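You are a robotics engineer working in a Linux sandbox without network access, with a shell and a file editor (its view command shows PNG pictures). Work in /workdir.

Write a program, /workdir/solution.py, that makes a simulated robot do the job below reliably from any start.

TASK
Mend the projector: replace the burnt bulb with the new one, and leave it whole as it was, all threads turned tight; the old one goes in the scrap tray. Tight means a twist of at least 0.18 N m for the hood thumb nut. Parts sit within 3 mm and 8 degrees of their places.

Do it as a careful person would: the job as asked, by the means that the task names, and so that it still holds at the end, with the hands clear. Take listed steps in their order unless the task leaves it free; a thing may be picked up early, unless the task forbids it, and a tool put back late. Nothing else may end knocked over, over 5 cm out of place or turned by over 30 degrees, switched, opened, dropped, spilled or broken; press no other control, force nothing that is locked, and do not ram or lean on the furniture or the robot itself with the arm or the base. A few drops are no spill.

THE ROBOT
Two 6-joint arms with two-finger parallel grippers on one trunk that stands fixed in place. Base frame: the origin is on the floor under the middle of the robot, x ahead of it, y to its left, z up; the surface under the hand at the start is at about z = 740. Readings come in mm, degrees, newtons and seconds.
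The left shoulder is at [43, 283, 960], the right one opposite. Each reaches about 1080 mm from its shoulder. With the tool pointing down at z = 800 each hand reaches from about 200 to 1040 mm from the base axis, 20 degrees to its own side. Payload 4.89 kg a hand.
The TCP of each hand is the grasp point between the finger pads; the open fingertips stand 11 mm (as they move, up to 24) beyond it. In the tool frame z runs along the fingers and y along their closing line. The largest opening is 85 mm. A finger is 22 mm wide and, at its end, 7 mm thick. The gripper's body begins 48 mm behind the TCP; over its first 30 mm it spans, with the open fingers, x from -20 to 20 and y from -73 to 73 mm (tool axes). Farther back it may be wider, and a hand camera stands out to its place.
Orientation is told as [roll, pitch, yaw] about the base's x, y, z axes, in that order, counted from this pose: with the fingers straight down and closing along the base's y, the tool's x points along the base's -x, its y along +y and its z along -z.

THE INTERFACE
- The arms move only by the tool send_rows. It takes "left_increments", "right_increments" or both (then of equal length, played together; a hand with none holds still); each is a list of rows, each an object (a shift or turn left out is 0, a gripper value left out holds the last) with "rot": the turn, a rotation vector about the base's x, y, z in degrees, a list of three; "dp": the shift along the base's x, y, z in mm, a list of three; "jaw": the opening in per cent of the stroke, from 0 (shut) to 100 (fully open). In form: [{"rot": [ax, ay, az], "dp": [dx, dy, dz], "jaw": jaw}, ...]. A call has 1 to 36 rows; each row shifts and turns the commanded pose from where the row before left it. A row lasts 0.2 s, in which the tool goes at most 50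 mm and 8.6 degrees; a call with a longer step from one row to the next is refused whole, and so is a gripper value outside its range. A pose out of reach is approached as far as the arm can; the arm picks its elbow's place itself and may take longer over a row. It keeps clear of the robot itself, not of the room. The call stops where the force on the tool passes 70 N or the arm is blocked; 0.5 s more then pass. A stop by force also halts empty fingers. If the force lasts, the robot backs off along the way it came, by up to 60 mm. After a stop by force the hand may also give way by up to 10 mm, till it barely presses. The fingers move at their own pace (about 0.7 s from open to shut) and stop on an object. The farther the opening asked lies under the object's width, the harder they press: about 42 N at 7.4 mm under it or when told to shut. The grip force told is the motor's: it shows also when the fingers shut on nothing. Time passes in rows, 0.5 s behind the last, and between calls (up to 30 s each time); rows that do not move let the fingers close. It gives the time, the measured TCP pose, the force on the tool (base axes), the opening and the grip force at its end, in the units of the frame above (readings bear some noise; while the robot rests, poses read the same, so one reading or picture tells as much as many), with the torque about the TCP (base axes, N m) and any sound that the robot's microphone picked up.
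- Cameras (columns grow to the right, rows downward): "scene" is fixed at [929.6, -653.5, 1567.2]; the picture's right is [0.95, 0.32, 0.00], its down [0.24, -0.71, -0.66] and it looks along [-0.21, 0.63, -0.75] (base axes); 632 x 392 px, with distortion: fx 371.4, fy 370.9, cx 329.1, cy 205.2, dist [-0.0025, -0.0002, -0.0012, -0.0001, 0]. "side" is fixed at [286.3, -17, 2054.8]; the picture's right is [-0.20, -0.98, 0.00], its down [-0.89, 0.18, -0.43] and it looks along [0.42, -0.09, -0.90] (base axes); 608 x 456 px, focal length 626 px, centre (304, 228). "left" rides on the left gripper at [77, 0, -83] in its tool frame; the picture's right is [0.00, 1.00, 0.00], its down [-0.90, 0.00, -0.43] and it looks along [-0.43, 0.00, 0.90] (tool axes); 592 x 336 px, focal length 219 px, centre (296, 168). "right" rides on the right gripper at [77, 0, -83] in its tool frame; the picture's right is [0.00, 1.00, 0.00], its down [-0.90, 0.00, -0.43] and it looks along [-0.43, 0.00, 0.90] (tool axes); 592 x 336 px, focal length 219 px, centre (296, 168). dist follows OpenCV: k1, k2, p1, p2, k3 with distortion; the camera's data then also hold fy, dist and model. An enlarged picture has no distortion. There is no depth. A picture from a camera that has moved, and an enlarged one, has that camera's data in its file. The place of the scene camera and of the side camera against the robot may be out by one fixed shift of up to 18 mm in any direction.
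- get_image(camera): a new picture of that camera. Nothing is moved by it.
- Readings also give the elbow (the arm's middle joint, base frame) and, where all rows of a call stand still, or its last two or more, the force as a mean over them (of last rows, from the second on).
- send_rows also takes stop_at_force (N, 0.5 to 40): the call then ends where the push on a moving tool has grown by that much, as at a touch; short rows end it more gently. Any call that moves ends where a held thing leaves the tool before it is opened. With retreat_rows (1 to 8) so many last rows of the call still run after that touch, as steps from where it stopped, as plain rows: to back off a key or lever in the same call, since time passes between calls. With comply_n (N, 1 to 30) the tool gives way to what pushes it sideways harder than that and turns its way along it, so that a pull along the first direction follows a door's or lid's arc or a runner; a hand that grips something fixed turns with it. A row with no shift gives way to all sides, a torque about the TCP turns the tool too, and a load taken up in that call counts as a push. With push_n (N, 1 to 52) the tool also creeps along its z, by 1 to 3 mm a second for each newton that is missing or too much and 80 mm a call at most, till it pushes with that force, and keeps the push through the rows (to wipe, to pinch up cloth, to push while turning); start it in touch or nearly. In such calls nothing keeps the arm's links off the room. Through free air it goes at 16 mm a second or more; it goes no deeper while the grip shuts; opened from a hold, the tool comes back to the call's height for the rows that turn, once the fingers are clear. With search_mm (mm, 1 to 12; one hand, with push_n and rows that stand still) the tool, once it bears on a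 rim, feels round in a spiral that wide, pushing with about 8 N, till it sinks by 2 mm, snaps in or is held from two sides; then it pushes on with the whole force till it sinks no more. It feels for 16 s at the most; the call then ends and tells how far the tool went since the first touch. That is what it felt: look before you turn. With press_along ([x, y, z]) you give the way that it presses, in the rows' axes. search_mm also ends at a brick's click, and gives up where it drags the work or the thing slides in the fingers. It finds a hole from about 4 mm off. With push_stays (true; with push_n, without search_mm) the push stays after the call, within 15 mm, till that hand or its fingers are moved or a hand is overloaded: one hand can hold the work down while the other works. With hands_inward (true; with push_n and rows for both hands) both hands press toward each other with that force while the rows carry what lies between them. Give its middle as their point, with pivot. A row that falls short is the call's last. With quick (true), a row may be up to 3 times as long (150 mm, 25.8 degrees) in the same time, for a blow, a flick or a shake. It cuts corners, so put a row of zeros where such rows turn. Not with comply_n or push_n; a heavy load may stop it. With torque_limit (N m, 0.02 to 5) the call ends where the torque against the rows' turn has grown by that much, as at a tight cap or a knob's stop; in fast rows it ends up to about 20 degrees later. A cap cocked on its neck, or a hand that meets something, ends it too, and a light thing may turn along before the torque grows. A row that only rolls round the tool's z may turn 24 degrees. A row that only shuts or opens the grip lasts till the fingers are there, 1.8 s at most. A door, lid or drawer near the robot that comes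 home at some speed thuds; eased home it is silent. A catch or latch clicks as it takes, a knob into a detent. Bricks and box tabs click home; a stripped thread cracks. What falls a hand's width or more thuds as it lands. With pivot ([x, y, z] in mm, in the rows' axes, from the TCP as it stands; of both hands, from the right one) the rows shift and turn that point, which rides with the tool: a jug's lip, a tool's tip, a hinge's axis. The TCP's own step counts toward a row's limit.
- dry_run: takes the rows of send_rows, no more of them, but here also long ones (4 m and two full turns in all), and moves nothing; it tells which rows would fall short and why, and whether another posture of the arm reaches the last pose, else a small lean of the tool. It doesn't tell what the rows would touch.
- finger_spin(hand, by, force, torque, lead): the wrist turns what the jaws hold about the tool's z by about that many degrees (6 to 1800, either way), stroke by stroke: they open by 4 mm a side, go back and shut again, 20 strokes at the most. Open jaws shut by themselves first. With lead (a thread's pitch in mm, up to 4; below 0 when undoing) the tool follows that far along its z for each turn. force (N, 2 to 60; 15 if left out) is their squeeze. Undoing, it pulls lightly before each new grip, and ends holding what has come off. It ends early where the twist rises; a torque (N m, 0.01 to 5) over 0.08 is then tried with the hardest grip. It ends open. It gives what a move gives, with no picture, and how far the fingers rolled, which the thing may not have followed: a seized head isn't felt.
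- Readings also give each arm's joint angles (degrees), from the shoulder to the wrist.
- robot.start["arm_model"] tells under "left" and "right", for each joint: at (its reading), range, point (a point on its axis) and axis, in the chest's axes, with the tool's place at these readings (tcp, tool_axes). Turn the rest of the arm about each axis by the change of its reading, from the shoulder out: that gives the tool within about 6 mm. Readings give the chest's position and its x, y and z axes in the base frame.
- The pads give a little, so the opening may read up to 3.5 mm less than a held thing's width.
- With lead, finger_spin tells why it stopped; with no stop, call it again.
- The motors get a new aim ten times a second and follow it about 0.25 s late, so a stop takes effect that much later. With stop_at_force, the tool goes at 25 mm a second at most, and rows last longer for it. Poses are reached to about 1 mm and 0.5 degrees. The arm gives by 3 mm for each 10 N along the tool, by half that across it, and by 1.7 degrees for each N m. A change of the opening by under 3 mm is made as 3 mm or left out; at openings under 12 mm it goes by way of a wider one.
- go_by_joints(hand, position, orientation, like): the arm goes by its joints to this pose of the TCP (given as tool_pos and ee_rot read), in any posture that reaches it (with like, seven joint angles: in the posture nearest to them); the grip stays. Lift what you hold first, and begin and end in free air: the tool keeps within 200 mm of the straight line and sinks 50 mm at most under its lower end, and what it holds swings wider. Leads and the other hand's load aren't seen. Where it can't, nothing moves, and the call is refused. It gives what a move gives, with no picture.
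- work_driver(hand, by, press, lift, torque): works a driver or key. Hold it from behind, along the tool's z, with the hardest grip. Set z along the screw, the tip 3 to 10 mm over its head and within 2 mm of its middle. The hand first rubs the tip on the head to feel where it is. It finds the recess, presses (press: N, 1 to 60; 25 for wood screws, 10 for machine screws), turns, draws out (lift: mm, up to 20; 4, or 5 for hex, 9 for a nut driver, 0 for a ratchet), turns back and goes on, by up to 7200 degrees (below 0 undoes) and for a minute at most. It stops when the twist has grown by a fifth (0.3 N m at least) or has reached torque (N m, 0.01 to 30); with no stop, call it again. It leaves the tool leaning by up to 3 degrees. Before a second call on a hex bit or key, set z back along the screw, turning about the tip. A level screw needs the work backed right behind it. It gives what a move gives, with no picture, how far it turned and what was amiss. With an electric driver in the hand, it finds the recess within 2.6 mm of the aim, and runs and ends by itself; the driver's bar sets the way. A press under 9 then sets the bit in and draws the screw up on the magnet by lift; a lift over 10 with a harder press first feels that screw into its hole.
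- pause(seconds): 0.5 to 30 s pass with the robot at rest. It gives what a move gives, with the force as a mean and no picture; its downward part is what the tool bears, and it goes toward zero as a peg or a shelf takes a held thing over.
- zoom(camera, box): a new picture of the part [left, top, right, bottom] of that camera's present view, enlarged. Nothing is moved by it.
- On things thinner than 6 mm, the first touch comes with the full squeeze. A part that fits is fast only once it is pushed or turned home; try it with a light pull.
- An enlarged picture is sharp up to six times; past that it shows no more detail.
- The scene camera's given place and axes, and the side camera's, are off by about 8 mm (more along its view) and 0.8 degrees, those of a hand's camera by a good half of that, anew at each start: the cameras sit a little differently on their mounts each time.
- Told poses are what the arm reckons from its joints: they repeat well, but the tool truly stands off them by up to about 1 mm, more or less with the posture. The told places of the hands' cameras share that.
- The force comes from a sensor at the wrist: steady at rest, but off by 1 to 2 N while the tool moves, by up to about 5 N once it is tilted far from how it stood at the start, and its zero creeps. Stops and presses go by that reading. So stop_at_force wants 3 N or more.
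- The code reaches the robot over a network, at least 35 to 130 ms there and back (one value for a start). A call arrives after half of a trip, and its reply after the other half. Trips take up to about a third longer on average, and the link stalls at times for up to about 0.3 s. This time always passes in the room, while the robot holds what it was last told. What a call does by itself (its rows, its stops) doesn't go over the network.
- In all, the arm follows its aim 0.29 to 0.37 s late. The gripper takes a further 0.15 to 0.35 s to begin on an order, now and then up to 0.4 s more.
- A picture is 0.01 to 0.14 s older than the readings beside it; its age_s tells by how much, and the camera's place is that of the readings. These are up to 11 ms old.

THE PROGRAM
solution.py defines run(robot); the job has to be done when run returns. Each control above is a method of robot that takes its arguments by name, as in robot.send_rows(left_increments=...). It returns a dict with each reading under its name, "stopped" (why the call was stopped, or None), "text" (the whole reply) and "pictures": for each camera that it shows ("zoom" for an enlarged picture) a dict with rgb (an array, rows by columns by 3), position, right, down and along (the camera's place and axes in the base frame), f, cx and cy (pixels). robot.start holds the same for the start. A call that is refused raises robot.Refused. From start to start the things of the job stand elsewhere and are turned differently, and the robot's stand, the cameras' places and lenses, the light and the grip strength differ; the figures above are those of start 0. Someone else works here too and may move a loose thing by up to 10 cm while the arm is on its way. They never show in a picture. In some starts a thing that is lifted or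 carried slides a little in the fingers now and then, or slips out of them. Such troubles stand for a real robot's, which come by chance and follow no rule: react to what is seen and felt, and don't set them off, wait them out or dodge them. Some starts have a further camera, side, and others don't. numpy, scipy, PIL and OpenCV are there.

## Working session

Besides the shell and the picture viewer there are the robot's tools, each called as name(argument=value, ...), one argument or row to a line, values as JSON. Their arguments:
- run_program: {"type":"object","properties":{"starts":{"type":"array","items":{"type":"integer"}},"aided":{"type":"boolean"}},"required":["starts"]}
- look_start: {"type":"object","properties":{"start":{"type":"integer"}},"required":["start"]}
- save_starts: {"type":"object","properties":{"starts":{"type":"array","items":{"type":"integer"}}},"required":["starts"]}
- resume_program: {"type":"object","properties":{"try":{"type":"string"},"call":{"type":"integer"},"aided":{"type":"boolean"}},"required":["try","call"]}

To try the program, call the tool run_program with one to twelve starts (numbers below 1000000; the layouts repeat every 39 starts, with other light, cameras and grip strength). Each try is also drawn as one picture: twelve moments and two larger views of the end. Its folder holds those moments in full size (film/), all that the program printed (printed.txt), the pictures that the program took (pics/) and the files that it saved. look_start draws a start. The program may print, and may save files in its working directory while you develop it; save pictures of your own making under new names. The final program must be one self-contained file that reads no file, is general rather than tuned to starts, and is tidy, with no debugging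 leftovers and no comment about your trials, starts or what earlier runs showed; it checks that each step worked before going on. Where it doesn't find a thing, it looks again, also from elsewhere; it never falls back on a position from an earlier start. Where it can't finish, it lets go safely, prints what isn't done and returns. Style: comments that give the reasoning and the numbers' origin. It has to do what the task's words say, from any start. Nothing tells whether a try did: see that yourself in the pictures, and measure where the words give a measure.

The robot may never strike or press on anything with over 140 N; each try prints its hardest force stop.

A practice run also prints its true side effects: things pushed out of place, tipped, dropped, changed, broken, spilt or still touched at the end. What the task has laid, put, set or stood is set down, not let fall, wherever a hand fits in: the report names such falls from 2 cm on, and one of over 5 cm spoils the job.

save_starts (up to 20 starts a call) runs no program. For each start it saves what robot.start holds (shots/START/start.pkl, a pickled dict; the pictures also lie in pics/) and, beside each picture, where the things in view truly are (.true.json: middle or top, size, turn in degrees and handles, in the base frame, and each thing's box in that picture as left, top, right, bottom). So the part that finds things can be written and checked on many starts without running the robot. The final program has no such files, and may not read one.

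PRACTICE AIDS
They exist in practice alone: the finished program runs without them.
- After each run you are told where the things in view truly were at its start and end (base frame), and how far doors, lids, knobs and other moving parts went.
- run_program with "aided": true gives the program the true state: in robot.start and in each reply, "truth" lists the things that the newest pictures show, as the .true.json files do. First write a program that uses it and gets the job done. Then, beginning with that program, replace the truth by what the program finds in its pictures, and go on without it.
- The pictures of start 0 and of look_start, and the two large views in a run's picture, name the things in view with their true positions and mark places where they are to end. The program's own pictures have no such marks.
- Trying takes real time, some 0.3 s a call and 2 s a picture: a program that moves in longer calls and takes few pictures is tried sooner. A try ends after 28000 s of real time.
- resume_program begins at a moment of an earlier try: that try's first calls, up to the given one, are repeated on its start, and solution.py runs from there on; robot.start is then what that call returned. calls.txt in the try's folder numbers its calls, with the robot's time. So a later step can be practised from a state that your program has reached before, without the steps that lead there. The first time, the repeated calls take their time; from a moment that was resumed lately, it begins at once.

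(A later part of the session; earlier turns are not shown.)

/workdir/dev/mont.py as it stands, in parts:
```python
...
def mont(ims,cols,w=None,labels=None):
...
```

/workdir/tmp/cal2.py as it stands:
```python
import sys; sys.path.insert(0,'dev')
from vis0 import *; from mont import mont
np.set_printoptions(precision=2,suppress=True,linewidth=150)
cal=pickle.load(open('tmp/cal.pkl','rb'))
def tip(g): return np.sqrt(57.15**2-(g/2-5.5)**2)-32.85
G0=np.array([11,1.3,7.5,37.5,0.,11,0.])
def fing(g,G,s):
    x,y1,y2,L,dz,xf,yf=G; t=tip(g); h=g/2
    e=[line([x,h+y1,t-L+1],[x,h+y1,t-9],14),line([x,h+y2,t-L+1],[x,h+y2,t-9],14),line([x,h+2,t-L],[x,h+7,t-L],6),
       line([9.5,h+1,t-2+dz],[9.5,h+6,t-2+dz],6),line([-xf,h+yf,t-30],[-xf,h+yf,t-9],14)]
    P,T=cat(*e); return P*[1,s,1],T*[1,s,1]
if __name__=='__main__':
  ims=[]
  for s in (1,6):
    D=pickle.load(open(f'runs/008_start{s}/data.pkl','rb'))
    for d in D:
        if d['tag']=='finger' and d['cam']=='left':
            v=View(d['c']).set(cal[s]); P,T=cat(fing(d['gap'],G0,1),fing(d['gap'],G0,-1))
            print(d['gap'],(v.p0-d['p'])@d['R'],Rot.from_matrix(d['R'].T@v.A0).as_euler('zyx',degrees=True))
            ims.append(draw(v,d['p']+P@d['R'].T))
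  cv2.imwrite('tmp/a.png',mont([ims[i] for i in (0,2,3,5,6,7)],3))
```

```bash
cd /workdir && ls && ls dev tmp runs && cat dev/base0.py && cat dev/vis0.py
```

```text
dev
pics
runs
shots
solution.py
start0
tmp
dev:
base0.py
mont.py
vis0.py

runs:
002_start0
003_start0
004_start0
005_start0
006_start0
007_start0
007_start2
007_start3
007_start6
008_start0
008_start1
008_start10
008_start16
008_start6
008_start8
009_start12
009_start15
009_start18
009_start2
009_start3
009_start6
009_start7
009_start8

tmp:
a.png
cal.pkl
cal.py
cal2.py
cal3.py
v.py
import numpy as np, cv2, pickle
from scipy.spatial.transform import Rotation as Rot
R0=np.diag([-1.,1.,-1.])
def Rz(a): return Rot.from_euler('z',a,degrees=True).as_matrix()
def down(yaw=0,pitch=0,roll=0): return Rot.from_euler('xyz',[roll,pitch,yaw],degrees=True).as_matrix()@R0
class Arm:
    def __init__(s,robot,name,st):
        s.robot=robot;s.n=name;s.st=st;s.cp=s.p;s.cR=s.R
    def upd(s,r,show=False):
        s.st.update(r)
        if show: s.show(r)
        return r
    def show(s,r,tag=''):
        lines=[l for l in r['text'].split('\n') if not l.startswith(('left','right','chest','time','stopped'))]
        g=lambda k:r.get(s.n+'_'+k)
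        print((' '.join(map(str,[tag,r.get('time'),g('tool_pos'),g('ee_rot'),'F',g('wrist_force'),'T',g('wrist_torque'),'g',g('finger_gap'),g('finger_force'),r['stopped'] or '',lines or '']))).replace(', ',','))
    @property
    def p(s): return np.array(s.st[s.n+'_tool_pos'],float)
    @property
    def R(s): return Rot.from_euler('xyz',s.st[s.n+'_ee_rot'],degrees=True).as_matrix()@R0
    @property
    def gap(s): return s.st[s.n+'_finger_gap']
    @property
    def F(s): return np.array(s.st[s.n+'_wrist_force'],float)
    def rows(s,rows,tag='',**k):
        r=s.upd(s.robot.send_rows(**{s.n+'_increments':rows},**k))
        for w in rows:
            s.cp=s.cp+w.get('dp',0); s.cR=Rot.from_rotvec(w.get('rot',[0,0,0]),degrees=True).as_matrix()@s.cR
        e=s.p-s.cp; er=Rot.from_matrix(s.R@s.cR.T).as_rotvec(degrees=True)
        s.show(r,tag+' e'+str(np.round(e,1).tolist())+str(np.round(er,1).tolist()))
        if r['stopped'] or 'push_n' in k: s.cp[2]=s.p[2]
        return r
    def go(s,p=None,R=None,jaw=None,step=30,tag='go',hold=0,**k):
        p=s.cp if p is None else np.array(p,float); R=s.cR if R is None else R
        d=p-s.cp; rv=Rot.from_matrix(R@s.cR.T).as_rotvec(degrees=True)
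        n=max(1,int(np.ceil(max(np.linalg.norm(d)/step,np.linalg.norm(rv)/8))))
        rows=[dict(dp=(d/n).tolist(),rot=(rv/n).tolist()) for _ in range(n)]+[dict(dp=[0,0,0])]*hold
        if jaw is not None: rows[0]['jaw']=jaw/85*100
        while rows:
            r=s.rows(rows[:36],tag,**k); rows=rows[36:]
            if r['stopped']: break
        return r
    def jaw(s,mm,n=1,**k): return s.rows([dict(jaw=mm/85*100)]+[dict(dp=[0,0,0])]*(n-1),'jaw',**k)
    def spin(s,**k):
        r=s.upd(s.robot.finger_spin(hand=s.n,**k)); s.show(r,'spin'); return r
    def pause(s,t=0.5):
        r=s.upd(s.robot.pause(seconds=t)); s.show(r,'pause'); return r
def truth(r,name): return [t for t in r.get('truth',[]) if t['name']==name]
def proj(c,P):
    d=np.array(P,float)-c['position']; z=d@c['along']
    return np.array([c['cx']+c['f']*(d@c['right'])/z,c['cy']+c['f']*(d@c['down'])/z])
def zoom(robot,cam,P,k=4):
    r=robot.get_image(camera=cam); c=r['pictures'][cam]; u,v=proj(c,P); H,W=c['rgb'].shape[:2]
    w,h=W/k/2,H/k/2
    u=np.clip(u,w,W-w);v=np.clip(v,h,H-h)
    robot.zoom(camera=cam,box=[int(u-w),int(v-h),int(u+w),int(v+h)])
    return r
import numpy as np, cv2, pickle
from scipy.spatial.transform import Rotation as Rot
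from scipy.optimize import least_squares
def turn(v): return Rot.from_rotvec(v,degrees=True).as_matrix()
class View:
    def __init__(s,c):
        s.rgb=c['rgb']; s.f=c['f']; s.c=np.array([c['cx'],c['cy']])-0.5
        s.p0=np.array(c['position']); s.A0=Rot.from_matrix(np.c_[c['right'],c['down'],c['along']]).as_matrix()
        s.set(np.zeros(6))
        s.img=cv2.GaussianBlur(np.sqrt(s.rgb.astype('f4')/255),(0,0),1.0)
    def set(s,m): s.p=s.p0+s.A0@m[:3]; s.A=s.A0@turn(m[3:]); return s
    def proj(s,P):
        q=(np.asarray(P)-s.p)@s.A
        return s.c+s.f*q[...,:2]/q[...,2:]
def circle(c,r,n=48):
    a=np.arange(n)*2*np.pi/n
    return c+r*np.c_[np.cos(a),np.sin(a),0*a], np.c_[-np.sin(a),np.cos(a),0*a]
def line(a,b,n=12):
    a,b=np.array(a,float),np.array(b,float); t=(np.arange(n)+.5)/n
    return a+t[:,None]*(b-a), np.tile((b-a)/np.linalg.norm(b-a),(n,1))
def cat(*e): return np.vstack([x[0] for x in e]),np.vstack([x[1] for x in e])
def snap(v,P,T,reach):
    uv=v.proj(P); t=v.proj(P+.1*T)-uv; t/=np.linalg.norm(t,axis=1)[:,None]; n=np.c_[-t[:,1],t[:,0]]
    s=np.arange(-np.ceil(reach)-2,np.ceil(reach)+2.1,1.0)
    prof=0
    for k in(-2,0,2):
        g=(uv[:,None]+s[None,:,None]*n[:,None]+k*t[:,None]).astype('f4')
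        prof=prof+cv2.remap(v.img,g[...,0],g[...,1],cv2.INTER_LINEAR,borderMode=cv2.BORDER_REPLICATE)/3
    G=np.linalg.norm(prof[:,2:]-prof[:,:-2],axis=2)/2; s=s[1:-1]
    pk=(G[:,1:-1]>=G[:,2:])&(G[:,1:-1]>G[:,:-2])
    sc=G[:,1:-1]*pk*np.exp(-.5*(s[1:-1]/reach)**2)
    j=sc.argmax(1)+1; i=np.arange(len(j)); a,b,c=G[i,j-1],G[i,j],G[i,j+1]
    off=s[j]+np.clip(.5*(a-c)/np.minimum(a-2*b+c,-1e-9),-.5,.5)
    H,W=v.rgb.shape[:2]
    ok=(sc.max(1)>.008)&(uv[:,0]>2)&(uv[:,0]<W-3)&(uv[:,1]>2)&(uv[:,1]<H-3)
    return uv+off[:,None]*n,n,ok
def fit(model,x0,sig,reaches,prior=None):
    x=np.array(x0,float); prior=x.copy() if prior is None else prior
    for reach in reaches:
        M=[snap(v,P,T,reach) for v,P,T in model(x)]
        sc=max(.5,reach/4)
        def raw(x): return np.concatenate([((v.proj(P)-q)*n).sum(1)[ok] for (v,P,T),(q,n,ok) in zip(model(x),M)])
        for it in range(4):
            r=raw(x); J=np.stack([(raw(x+1e-3*e)-r)/1e-3 for e in np.eye(len(x))],1)
            w=1/(1+(r/sc)**2)/sc**2/4
            H=J.T@(J*w[:,None])+np.diag(1/np.square(sig))
            x=x-np.linalg.solve(H,J.T@(w*r)+(x-prior)/np.square(sig))
    r=raw(x)
    return x,np.median(abs(r)),np.mean(abs(r)<1),np.sqrt(np.diag(np.linalg.inv(H)))
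def draw(v,P,col=(0,255,0),im=None):
    im=v.rgb[...,::-1].copy() if im is None else im
    for u in v.proj(P): cv2.circle(im,tuple(np.round(u*8).astype(int)),6,col,-1,cv2.LINE_AA,3)
    return im
```

```bash
cd /workdir && cat solution.py | tail -150; cat tmp/cal3.py
```

```text
        if show: s.show(r)
        return r
    def show(s,r,tag=''):
        lines=[l for l in r['text'].split('\n') if not l.startswith(('left','right','chest','time','stopped'))]
        g=lambda k:r.get(s.n+'_'+k)
        print((' '.join(map(str,[tag,r.get('time'),g('tool_pos'),g('ee_rot'),'F',g('wrist_force'),'T',g('wrist_torque'),'g',g('finger_gap'),g('finger_force'),r['stopped'] or '',lines or '']))).replace(', ',','))
    @property
    def p(s): return np.array(s.st[s.n+'_tool_pos'],float)
    @property
    def R(s): return Rot.from_euler('xyz',s.st[s.n+'_ee_rot'],degrees=True).as_matrix()@R0
    @property
    def gap(s): return s.st[s.n+'_finger_gap']
    @property
    def F(s): return np.array(s.st[s.n+'_wrist_force'],float)
    def rows(s,rows,tag='',**k):
        r=s.upd(s.robot.send_rows(**{s.n+'_increments':rows},**k))
        for w in rows:
            s.cp=s.cp+w.get('dp',0); s.cR=Rot.from_rotvec(w.get('rot',[0,0,0]),degrees=True).as_matrix()@s.cR
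        e=s.p-s.cp; er=Rot.from_matrix(s.R@s.cR.T).as_rotvec(degrees=True)
        s.show(r,tag+' e'+str(np.round(e,1).tolist())+str(np.round(er,1).tolist()))
        if r['stopped'] or 'push_n' in k: s.cp[2]=s.p[2]
        return r
    def go(s,p=None,R=None,jaw=None,step=30,tag='go',hold=0,**k):
        p=s.cp if p is None else np.array(p,float); R=s.cR if R is None else R
        d=p-s.cp; rv=Rot.from_matrix(R@s.cR.T).as_rotvec(degrees=True)
        n=max(1,int(np.ceil(max(np.linalg.norm(d)/step,np.linalg.norm(rv)/8))))
        rows=[dict(dp=(d/n).tolist(),rot=(rv/n).tolist()) for _ in range(n)]+[dict(dp=[0,0,0])]*hold
        if jaw is not None: rows[0]['jaw']=jaw/85*100
        while rows:
            r=s.rows(rows[:36],tag,**k); rows=rows[36:]
            if r['stopped']: break
        return r
    def jaw(s,mm,n=1,**k): return s.rows([dict(jaw=mm/85*100)]+[dict(dp=[0,0,0])]*(n-1),'jaw',**k)
    def spin(s,**k):
        r=s.upd(s.robot.finger_spin(hand=s.n,**k)); s.show(r,'spin'); return r
    def pause(s,t=0.5):
        r=s.upd(s.robot.pause(seconds=t)); s.show(r,'pause'); return r
def truth(r,name): return [t for t in r.get('truth',[]) if t['name']==name]
def proj(c,P):
    d=np.array(P,float)-c['position']; z=d@c['along']
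    return np.array([c['cx']+c['f']*(d@c['right'])/z,c['cy']+c['f']*(d@c['down'])/z])
def zoom(robot,cam,P,k=4):
    r=robot.get_image(camera=cam); c=r['pictures'][cam]; u,v=proj(c,P); H,W=c['rgb'].shape[:2]
    w,h=W/k/2,H/k/2
    u=np.clip(u,w,W-w);v=np.clip(v,h,H-h)
    robot.zoom(camera=cam,box=[int(u-w),int(v-h),int(u+w),int(v+h)])
    return r
import sys
def run(robot):
    out=sys.stdout; sys.stdout=open('log.txt','w')
    D=[]
    try: job(robot,D)
    finally:
        pickle.dump(D,open('data.pkl','wb')); sys.stdout.close(); sys.stdout=out
def job(robot,D):
    st=dict(robot.start); L=Arm(robot,'left',st); Rr=Arm(robot,'right',st)
    def snap(tag,a,box=None):
        r=robot.zoom(camera=a.n,box=box) if box else robot.get_image(camera=a.n)
        c=r['pictures']['zoom' if box else a.n]
        D.append(dict(tag=tag,cam=a.n,c=c,p=a.p,R=a.R,gap=a.gap,truth=r.get('truth'))); return r
    def zs(tag,a,P,k):
        q=(np.array(P)-a.p)@a.R-[76.4,0,-82.6]; z=q@[-.4305,0,.9026]
        u,v=296+218.6*q[1]/z,168+218.6*(q@[-.9026,0,-.4305])/z; w,h=296/k,168/k
        u=np.clip(u,w,592-w);v=np.clip(v,h,336-h)
        return snap(tag,a,[int(u-w),int(v-h),int(u-w)+int(2*w),int(v-h)+int(2*h)])
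    def T(r,*names):
        for n in names:
            for t in truth(r,n): print('   ',n,t.get('centre'),t['yaw'],t.get('tilt'))
    h=np.array(truth(robot.start,'lamp hood')[0]['centre']); X,Y=h[:2]
    b=np.array(truth(robot.start,'new bulb')[0]['centre'])
    Rr.go([520,-350,1000],down(0)); L.go([520,400,1000],down(0))
    for g in (10,45,85):
        for a in (L,Rr):
            a.jaw(g,2)
            if g==85:
                snap('finger',a,[100,195,248,279]);snap('finger',a,[344,195,492,279])
            elif g==45: snap('finger',a,[197,175,395,287])
            else: snap('finger',a,[222,180,370,264])
    q=b+[0,0,170]; d=q[:2]-[60,-420]; q[:2]=np.array([60,-420])+d*min(1,860/np.linalg.norm(d))
    Rr.go(q,hold=2); r=snap('full',Rr); T(r,'new bulb'); b=truth(r,'new bulb')[0]['centre']; zs('bulb',Rr,b,4)
    Rr.go([500,-450,1050])
    def head(p): d=np.array(p[:2])-[60,420]; return np.degrees(np.arctan2(d[1],d[0])+np.arcsin(134/np.linalg.norm(d)))
    N=([X-24,Y-54],[X+24,Y+54]); Q=[[X-100-60*k,Y+200] for k in (0,1)]
    for k,n in enumerate(N):
        hd=head(n)
        L.go([n[0],n[1],930],down(hd-80),jaw=38);L.go([n[0],n[1],925],down(hd-161))
        L.go([n[0],n[1],895],step=15,hold=1)
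        for i in range(18):
            r=L.rows([dict(jaw=16/.85)]+[dict(rot=[0,0,23],dp=[0,0,23/360])]*14+([dict(dp=[0,0,3]),dict(),dict()] if i>4 else []),'turn')
            if i>4 and L.F[2]>-3.5: break
            L.rows(([dict(dp=[0,0,-3])] if i>4 else [])+[dict(jaw=36/.85)]+[dict(rot=[0,0,-23])]*14,'back')
        L.go(L.cp+[0,0,20],step=5,stop_at_force=6)
        q=Q[k]
        L.go([*q,930],down(60))
        L.go([*q,785],down(0),hold=2); T(zs('nut_held',L,L.p-[0,0,10],4),'hood thumb nut')
        L.go([*q,755],step=2,stop_at_force=3)
        L.jaw(60)
        L.go([*q,810],hold=2);zs('nut_table',L,[*q,750],3)
        L.go([*q,935])
    L.go([X,Y,945],jaw=85,hold=2); zs('hood_on',L,[X,Y,867],1.8); L.go([X,Y,892],jaw=60,step=15,hold=1); L.jaw(20)
    L.go([X,Y,1000],step=10,hold=2); T(zs('hood_held',L,L.p-[0,0,25],1.6),'lamp hood')
    H=[X-250,Y+100]
    L.go([*H,1000],step=25)
    L.go([*H,870],step=25)
    L.go([*H,840],step=2,stop_at_force=5)
    L.jaw(85)
    L.go([*H,920],hold=2); zs('hood_table',L,[*H,834],1.8)
    L.go([X,Y,920],down(0),hold=2); snap('full',L); zs('stud0',L,[*N[0],878],6); zs('stud1',L,[*N[1],878],6)
    L.go([X,Y,920],down(90),jaw=58,hold=2); zs('chim_on',L,[X,Y,840],3)
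    L.go([X,Y,855],step=15,hold=1)
    L.jaw(36)
    L.go([X,Y,935],step=10,hold=2)
    T(zs('chim_held',L,L.p-[0,0,20],2),'lamp chimney','burnt bulb')
    C=[X-130,Y+70]
    L.go([X-130,Y,935])
    L.go([*C,935],down(0))
    L.go([*C,832])
    L.go([*C,805],step=2,stop_at_force=3)
    L.jaw(60)
    L.go([*C,910],hold=2)
    T(zs('chim_table',L,[*C,800],3),'lamp chimney')
    L.go([X,Y,910],down(90),hold=2)
    zs('burnt_on',L,[X,Y,810],4)
    L.go([X,Y,832],step=15,hold=1,jaw=40)
    L.jaw(15)
    for i in range(16):
        L.rows([dict(dp=[0,0,1])],'pull')
        if i>3 and L.F[2]>-2: break
    L.go([X,Y,880],step=10,hold=2)
    T(zs('socket',L,[X,Y,800],3),'projector body','burnt bulb')
    L.go([X,Y,850],step=10)
    L.go([X,Y,825],step=1.5,stop_at_force=3)
    for i in range(16):
        r=L.rows([dict(dp=[0,0,-1.5])],'push')
        if L.F[2]>50 or 'snap' in r['text']: break
    print(r.keys())
    L.rows([dict(dp=[0,0,L.p[2]-L.cp[2]])]); L.jaw(60); L.go([X,Y,920])
    L.go([*H,920],down(0)); L.go([*H,860],hold=1); L.jaw(20); L.go([*H,1000]); L.go([X,Y,1000],hold=1); L.go([X,Y,915],step=5,stop_at_force=4)
    L.go([X,Y,880],step=1.5,stop_at_force=6); T(zs('hood_held',L,L.p-[0,0,25],1.6),'lamp hood'); L.jaw(60); L.go([X,Y,930])
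    n=N[0];q=Q[0];hd=head(n)
    L.go([*n,930],hold=2); zs('stud_hood',L,[*n,875],6)
    L.go([*q,930]);L.go([*q,771],hold=1);L.jaw(16);L.go([*q,930],down(hd+80));L.go([*n,925],down(hd+161));L.go([*n,913],hold=1)
    L.go([*n,890],step=1,stop_at_force=4)
    for i in range(12):
        r=L.rows([dict(rot=[0,0,-11.5],dp=[0,0,-11.5/360])]*28,'screw',torque_limit=0.25,**({'push_n':4} if i==0 else {}))
        if r['stopped']: break
        L.rows([dict(jaw=36/.85)]+[dict(rot=[0,0,23])]*14+[dict(jaw=16/.85)],'back')
    for i in range(14): L.rows([dict(rot=[0,0,-3]),{},{}],'tight')
    T(zs('nut_held',L,L.p-[0,0,10],4),'hood thumb nut','projector body')
    L.jaw(50);L.go([*n,930])
import sys; sys.path.insert(0,'dev');sys.path.insert(0,'tmp')
from cal2 import *
G0=np.array([11,1.3,6.6,37.5,1.,11,0.])
Gs=[];S={}
for s in (0,1,6,8,10,16):
    D=pickle.load(open(f'runs/008_start{s}/data.pkl','rb'))
    if s==0: print(np.array([(d['c']['position']-d['p'])@d['R'] for d in D if d['tag'] in('full','survey')]).T)
    h=[t for t in D[2]['truth'] if t['name']=='lamp hood'][0]['centre']
    N=np.array([[h[0]-24,h[1]-54,884.3],[h[0]+24,h[1]+54,884.3]])
    V=[(View(d['c']),int(d['tag'][3])) for d in D if d['tag'].startswith('nut')]
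    Fv=[(View(d['c']),d) for d in D if d['tag']=='finger' and d['cam']=='left']
    x,med,inl,sd=fit(lambda x:[(v.set(x[:6]),*circle(N[k],x[6])) for v,k in V],np.r_[cal[s],12.85],np.r_[8,8,8,1,1,1,.5],(20,15,8,4,2,2))
    print(s,'nuts only',x,round(med,2),round(inl,2))
    def fm(m,G,dg,Fv=Fv):
        o=[]
        for (v,d),e in zip(Fv,[dg[0],*dg]):
            P,T=cat(fing(d['gap']+e,G,1),fing(d['gap']+e,G,-1)); o.append((v.set(m),d['p']+P@d['R'].T,T@d['R'].T))
        return o
    x,med,inl,sd=fit(lambda x:fm(x[:6],x[6:13],x[13:16]),np.r_[x[:6],G0,0,0,0],np.r_[8,8,8,1,1,1,.01,.3,.3,.3,.5,.01,.3,.3,.3,.3],(12,8,4,2,2))
    print('   fingers',x[:6],x[6:],round(med,2),round(inl,2)); Gs.append(x[6:13])
    S[s]=(fm,x[:6],V,N)
G=np.median(Gs,0);print(G,sd)
for s,(fm,m,V,N) in S.items():
    x,med,inl,sd=fit(lambda x:fm(x[:6],G,x[6:]),np.r_[m,0,0,0],np.r_[8,8,8,1,1,1,.2,.2,.2],(4,2,2),prior=np.zeros(9))
    E=[]
    for v,k in V:
        v.set(x[:6]); e,_,i,_=fit(lambda x:[(v,*circle(N[k]+np.r_[x,0],12.85))],[0,0],[5,5],(15,8,4,2))
        if i>.6:E.append(np.r_[e,0]@v.A0[:,:2])
    print(s,x,round(med,2)); print(np.array(E).T)
print(sd)
print('---')
for s,(fm,m,V,N) in S.items():
    D=pickle.load(open(f'runs/008_start{s}/data.pkl','rb'))
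    x,med,inl,sd=fit(lambda x:fm(x[:6],G,x[6:]),np.r_[m,0,0,0],np.r_[8,8,8,1,1,1,.2,.2,.2],(4,2,2),prior=np.zeros(9))
    d0=[d for d in D if d['tag']=='finger' and d['cam']=='left'][2]; v0=View(d0['c']).set(x[:6])
    mp,mA=(v0.p-d0['p'])@d0['R'],d0['R'].T@v0.A
    res=[]
    for mode in (0,1,2):
        E=[[],[]]
        for d in D:
            if not d['tag'].startswith('nut'): continue
            k=int(d['tag'][3]); v=View(d['c']).set(x[:6])
            if mode==1: v.p=d['p']+d['R']@mp; v.A=d['R']@mA
            if mode==2: v.p=d['p']+v.A@mA.T@mp
            e,_,i,_=fit(lambda x:[(v,*circle(N[k]+np.r_[x,0],12.95))],[0,0],[5,5],(15,8,4,2))
            if i>.6:E[k].append(e)
        res+=[np.sqrt(np.mean(np.vstack([e-np.mean(e,0) for e in E])**2))]
    print(s,np.array(res),np.mean(E[0],0),np.mean(E[1],0))
```

```bash
cd /workdir && cat tmp/cal2.py; ls runs/009_start2 runs/009_start2/*/ | head -80; python3 - <<'E'
import pickle,sys
sys.path.insert(0,'dev')
from mont import mont
import cv2
D=pickle.load(open('runs/009_start2/data.pkl','rb'))
print([d['tag'] for d in D])
print(D[8]['truth'])
E
cat dev/mont.py
```

```text
import sys; sys.path.insert(0,'dev')
from vis0 import *; from mont import mont
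np.set_printoptions(precision=2,suppress=True,linewidth=150)
cal=pickle.load(open('tmp/cal.pkl','rb'))
def tip(g): return np.sqrt(57.15**2-(g/2-5.5)**2)-32.85
G0=np.array([11,1.3,7.5,37.5,0.,11,0.])
def fing(g,G,s):
    x,y1,y2,L,dz,xf,yf=G; t=tip(g); h=g/2
    e=[line([x,h+y1,t-L+1],[x,h+y1,t-9],14),line([x,h+y2,t-L+1],[x,h+y2,t-9],14),line([x,h+2,t-L],[x,h+7,t-L],6),
       line([9.5,h+1,t-2+dz],[9.5,h+6,t-2+dz],6),line([-xf,h+yf,t-30],[-xf,h+yf,t-9],14)]
    P,T=cat(*e); return P*[1,s,1],T*[1,s,1]
if __name__=='__main__':
  ims=[]
  for s in (1,6):
    D=pickle.load(open(f'runs/008_start{s}/data.pkl','rb'))
    for d in D:
        if d['tag']=='finger' and d['cam']=='left':
            v=View(d['c']).set(cal[s]); P,T=cat(fing(d['gap'],G0,1),fing(d['gap'],G0,-1))
            print(d['gap'],(v.p0-d['p'])@d['R'],Rot.from_matrix(d['R'].T@v.A0).as_euler('zyx',degrees=True))
            ims.append(draw(v,d['p']+P@d['R'].T))
  cv2.imwrite('tmp/a.png',mont([ims[i] for i in (0,2,3,5,6,7)],3))
runs/009_start2:
calls.txt
data.pkl
film
film.png
log.txt
pics
printed.txt
solution.py

runs/009_start2/film/:
00_0s.png
01_20s.png
02_54s.png
03_80s.png
04_102s.png
05_132s.png
06_159s.png
07_200s.png
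08_237s.png
09_281s.png
10_354s.png
11_408s.png

runs/009_start2/pics/:
000_left.json
000_left.png
000_right.json
000_right.png
000_scene.json
000_scene.png
000_side.json
000_side.png
005_zoom.json
005_zoom.png
007_zoom.json
007_zoom.png
009_zoom.json
009_zoom.png
012_zoom.json
012_zoom.png
014_zoom.json
014_zoom.png
015_zoom.json
015_zoom.png
017_zoom.json
017_zoom.png
018_zoom.json
018_zoom.png
021_right.json
021_right.png
022_zoom.json
022_zoom.png
052_zoom.json
052_zoom.png
057_zoom.json
057_zoom.png
086_zoom.json
086_zoom.png
091_zoom.json
091_zoom.png
094_zoom.json
094_zoom.png
099_zoom.json
099_zoom.png
106_zoom.json
106_zoom.png
108_left.json
108_left.png
109_zoom.json
109_zoom.png
110_zoom.json
110_zoom.png
112_zoom.json
112_zoom.png
117_zoom.json
117_zoom.png
125_zoom.json
125_zoom.png
127_zoom.json
['finger', 'finger', 'finger', 'finger', 'finger', 'finger', 'finger', 'finger', 'full', 'bulb', 'nut_held', 'nut_table', 'nut_held', 'nut_table', 'hood_on', 'hood_held', 'hood_table', 'full', 'stud0', 'stud1', 'chim_on', 'chim_held', 'chim_table', 'burnt_on', 'socket', 'hood_held', 'stud_hood', 'nut_held']
[{'name': 'lamp hood', 'centre': [830.0, 152.0, 830.0], 'size': [156.0, 94.0, 115.0], 'yaw': -90.0, 'tilt': 0, 'foot_top_z': [773.0, 888.0]}, {'name': 'new bulb', 'centre': [670.0, 15.0, 752.0], 'size': [25.0, 25.0, 68.0], 'yaw': 66.0, 'tilt': 90, 'foot_top_z': [740.0, 765.0]}, {'name': 'hood thumb nut', 'centre': [854.0, 206.0, 876.0], 'size': [26.0, 26.0, 18.0], 'yaw': -90.0, 'tilt': 0, 'foot_top_z': [867.0, 885.0]}, {'name': 'hood thumb nut', 'centre': [806.0, 98.0, 876.0], 'size': [26.0, 26.0, 18.0], 'yaw': -90.0, 'tilt': 0, 'foot_top_z': [867.0, 885.0]}, {'name': 'scrap tray', 'top': [858.0, -272.0, 744.0], 'size': [124.0, 104.0], 'yaw': -61.0}, {'name': 'projector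 body', 'centre': [830.0, 90.0, 809.0], 'size': [290.0, 140.0, 139.0], 'yaw': -90.0, 'tilt': 0, 'foot_top_z': [740.0, 879.0]}, {'name': 'scrap tray', 'centre': [858.0, -272.0, 754.0], 'size': [130.0, 110.0, 28.0], 'yaw': -61.0, 'tilt': 0, 'foot_top_z': [740.0, 768.0]}, {'name': 'leaflet', 'centre': [1092.0, -7.0, 873.0], 'size': [420.0, 193.0, 265.0], 'yaw': -94.0, 'tilt': 0, 'foot_top_z': [740.0, 1005.0]}]
import sys,cv2,numpy as np
def mont(ims,cols,w=None,labels=None):
    if w: ims=[cv2.resize(i,(w,int(i.shape[0]*w/i.shape[1])),interpolation=cv2.INTER_AREA if w<i.shape[1] else cv2.INTER_CUBIC) for i in ims]
    H=max(i.shape[0] for i in ims);W=max(i.shape[1] for i in ims)
    rows=(len(ims)+cols-1)//cols
    o=np.zeros((rows*H,cols*W,3),np.uint8)
    for k,i in enumerate(ims):
        y,x=k//cols*H,k%cols*W
        o[y:y+i.shape[0],x:x+i.shape[1]]=i
        if labels: cv2.putText(o,str(labels[k]),(x+3,y+14),0,0.45,(0,255,255),1)
    return o
if __name__=='__main__':
    out,cols,w=sys.argv[1],int(sys.argv[2]),int(sys.argv[3])
    fs=sys.argv[4:]
    cv2.imwrite(out,mont([cv2.imread(f) for f in fs],cols,w or None,[f.replace('runs/','').replace('pics/','').replace('.png','') for f in fs]))
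```

View /workdir/start0/pics/000_scene.png

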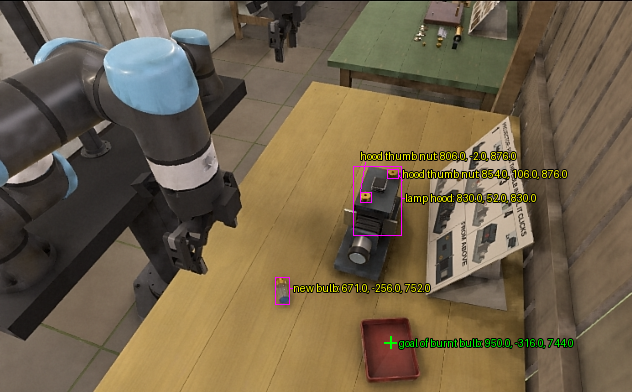

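```bash
cd /workdir && python3 - <<'E'
import pickle,sys
sys.path.insert(0,'dev')
from mont import mont
import cv2
D=pickle.load(open('runs/009_start2/data.pkl','rb'))
S=D[8:20]
cv2.imwrite('tmp/a.png',mont([d['c']['rgb'][...,::-1] for d in S],3,None,[d['tag'] for d in S]))
S=D[20:]+D[4:5]
cv2.imwrite('tmp/b.png',mont([d['c']['rgb'][...,::-1] for d in S],3,None,[d['tag'] for d in S]))
E
```

```text
(no output)
```

View /workdir/tmp/a.png

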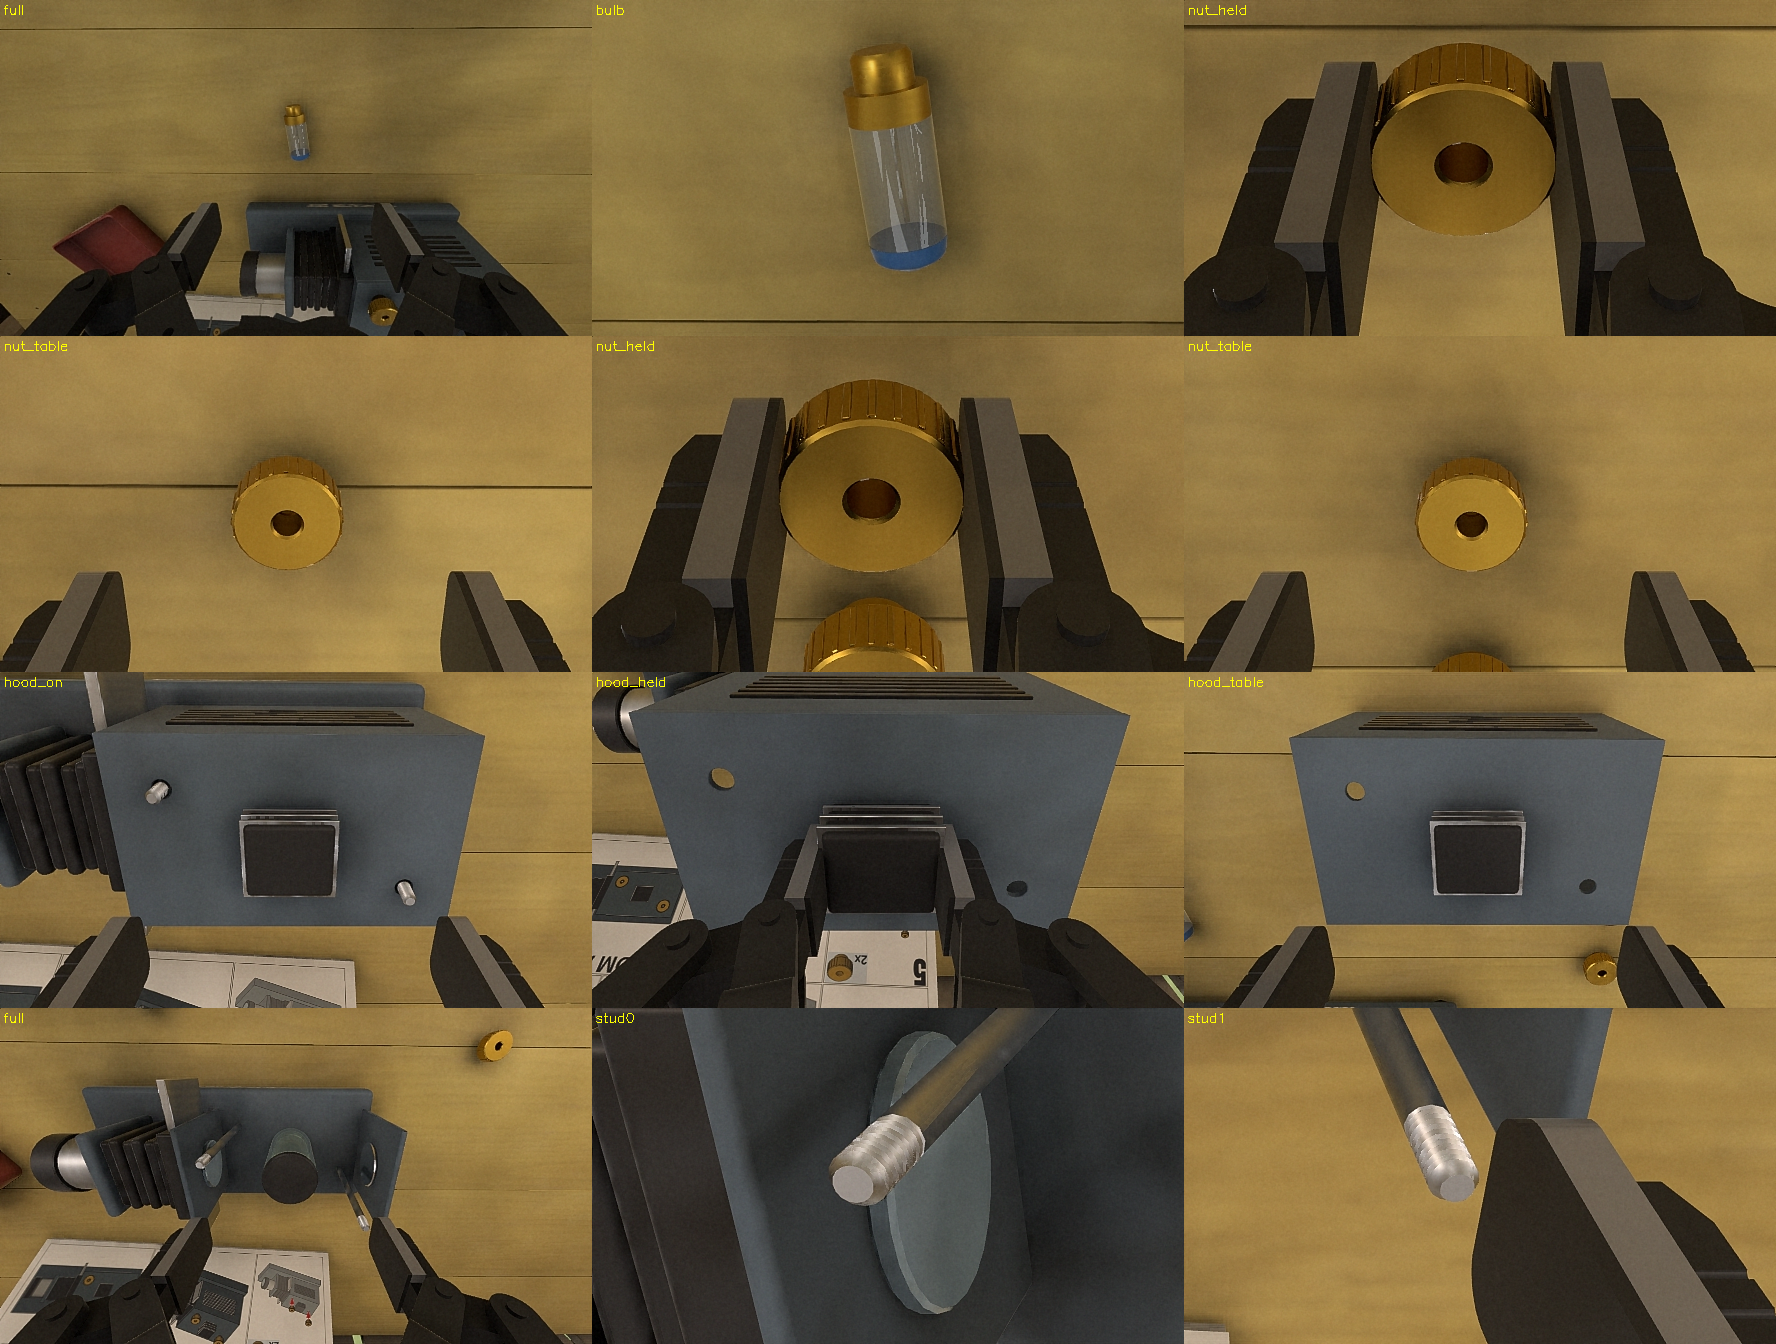

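View /workdir/tmp/b.png

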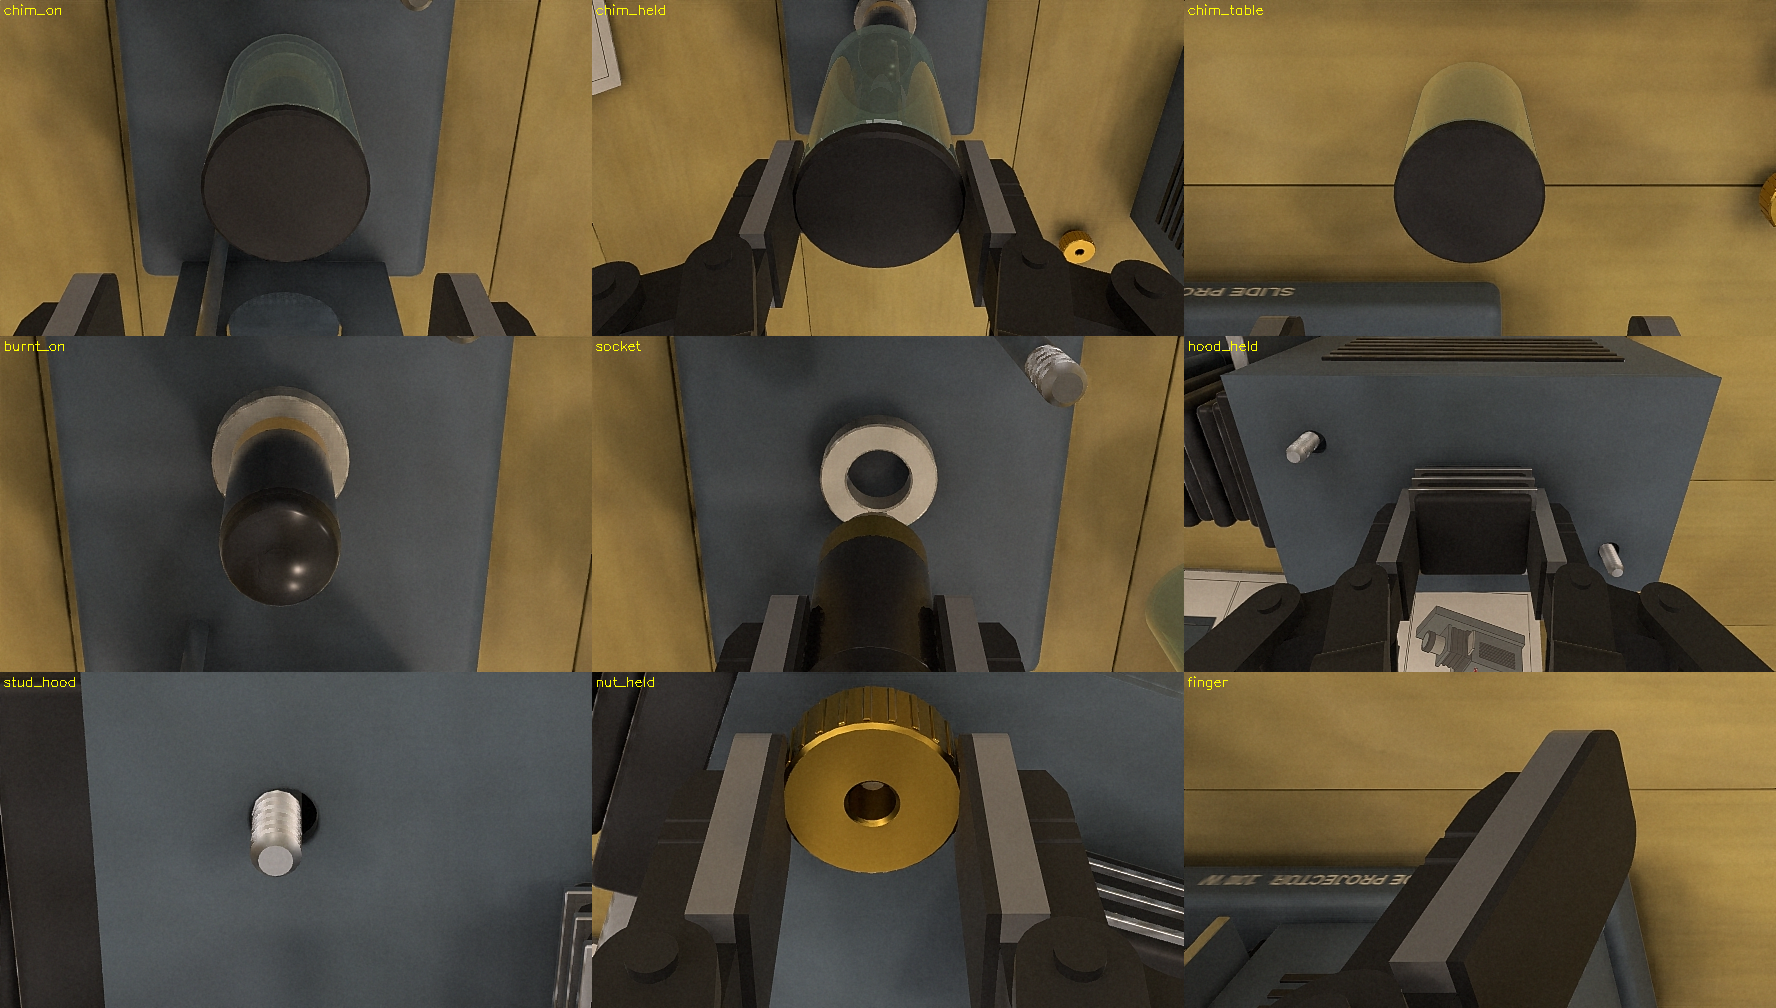

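```bash
cd /workdir && mkdir -p dev/src && python3 - <<'E'
import json,glob,pickle,numpy as np
for s in range(20):
    T={}
    for f in glob.glob(f'shots/{s}/pics/*.true.json'):
        j=json.load(open(f)); 
        for t in (j if isinstance(j,list) else j.get('things',j)):
            if 'centre' in t: T[t['name']]=t
    st=pickle.load(open(f'shots/{s}/start.pkl','rb'))
    h=T['lamp hood']['centre']
    print(s,h[:2],'dL',round(np.hypot(h[0]-60,h[1]-420)),'bulb',T['new bulb']['centre'][:2],'tray',T['scrap tray']['centre'][:2],'leaf',T['leaflet']['centre'][:2],T['leaflet']['yaw'],st['left_tool_pos'],st['right_tool_pos'],list(st['pictures']))
print(st['arm_model']['left']);print(st.keys())
E
```

```text
Traceback (most recent call last):
  File "<stdin>", line 10, in <module>
KeyError: 'scrap tray'
```

```bash
cd /workdir && python3 - <<'E'
import pickle,sys
sys.path.insert(0,'dev')
from mont import mont
import cv2
S=[]
for s in (0,6,16):
    D=pickle.load(open(f'runs/008_start{s}/data.pkl','rb'))
    S+=[d for d in D if d['tag']=='survey']
cv2.imwrite('tmp/a.png',mont([d['c']['rgb'][...,::-1] for d in S],3,None,[d['cam']+str(d['p']) for d in S]))
E
```

```text
(no output)
```

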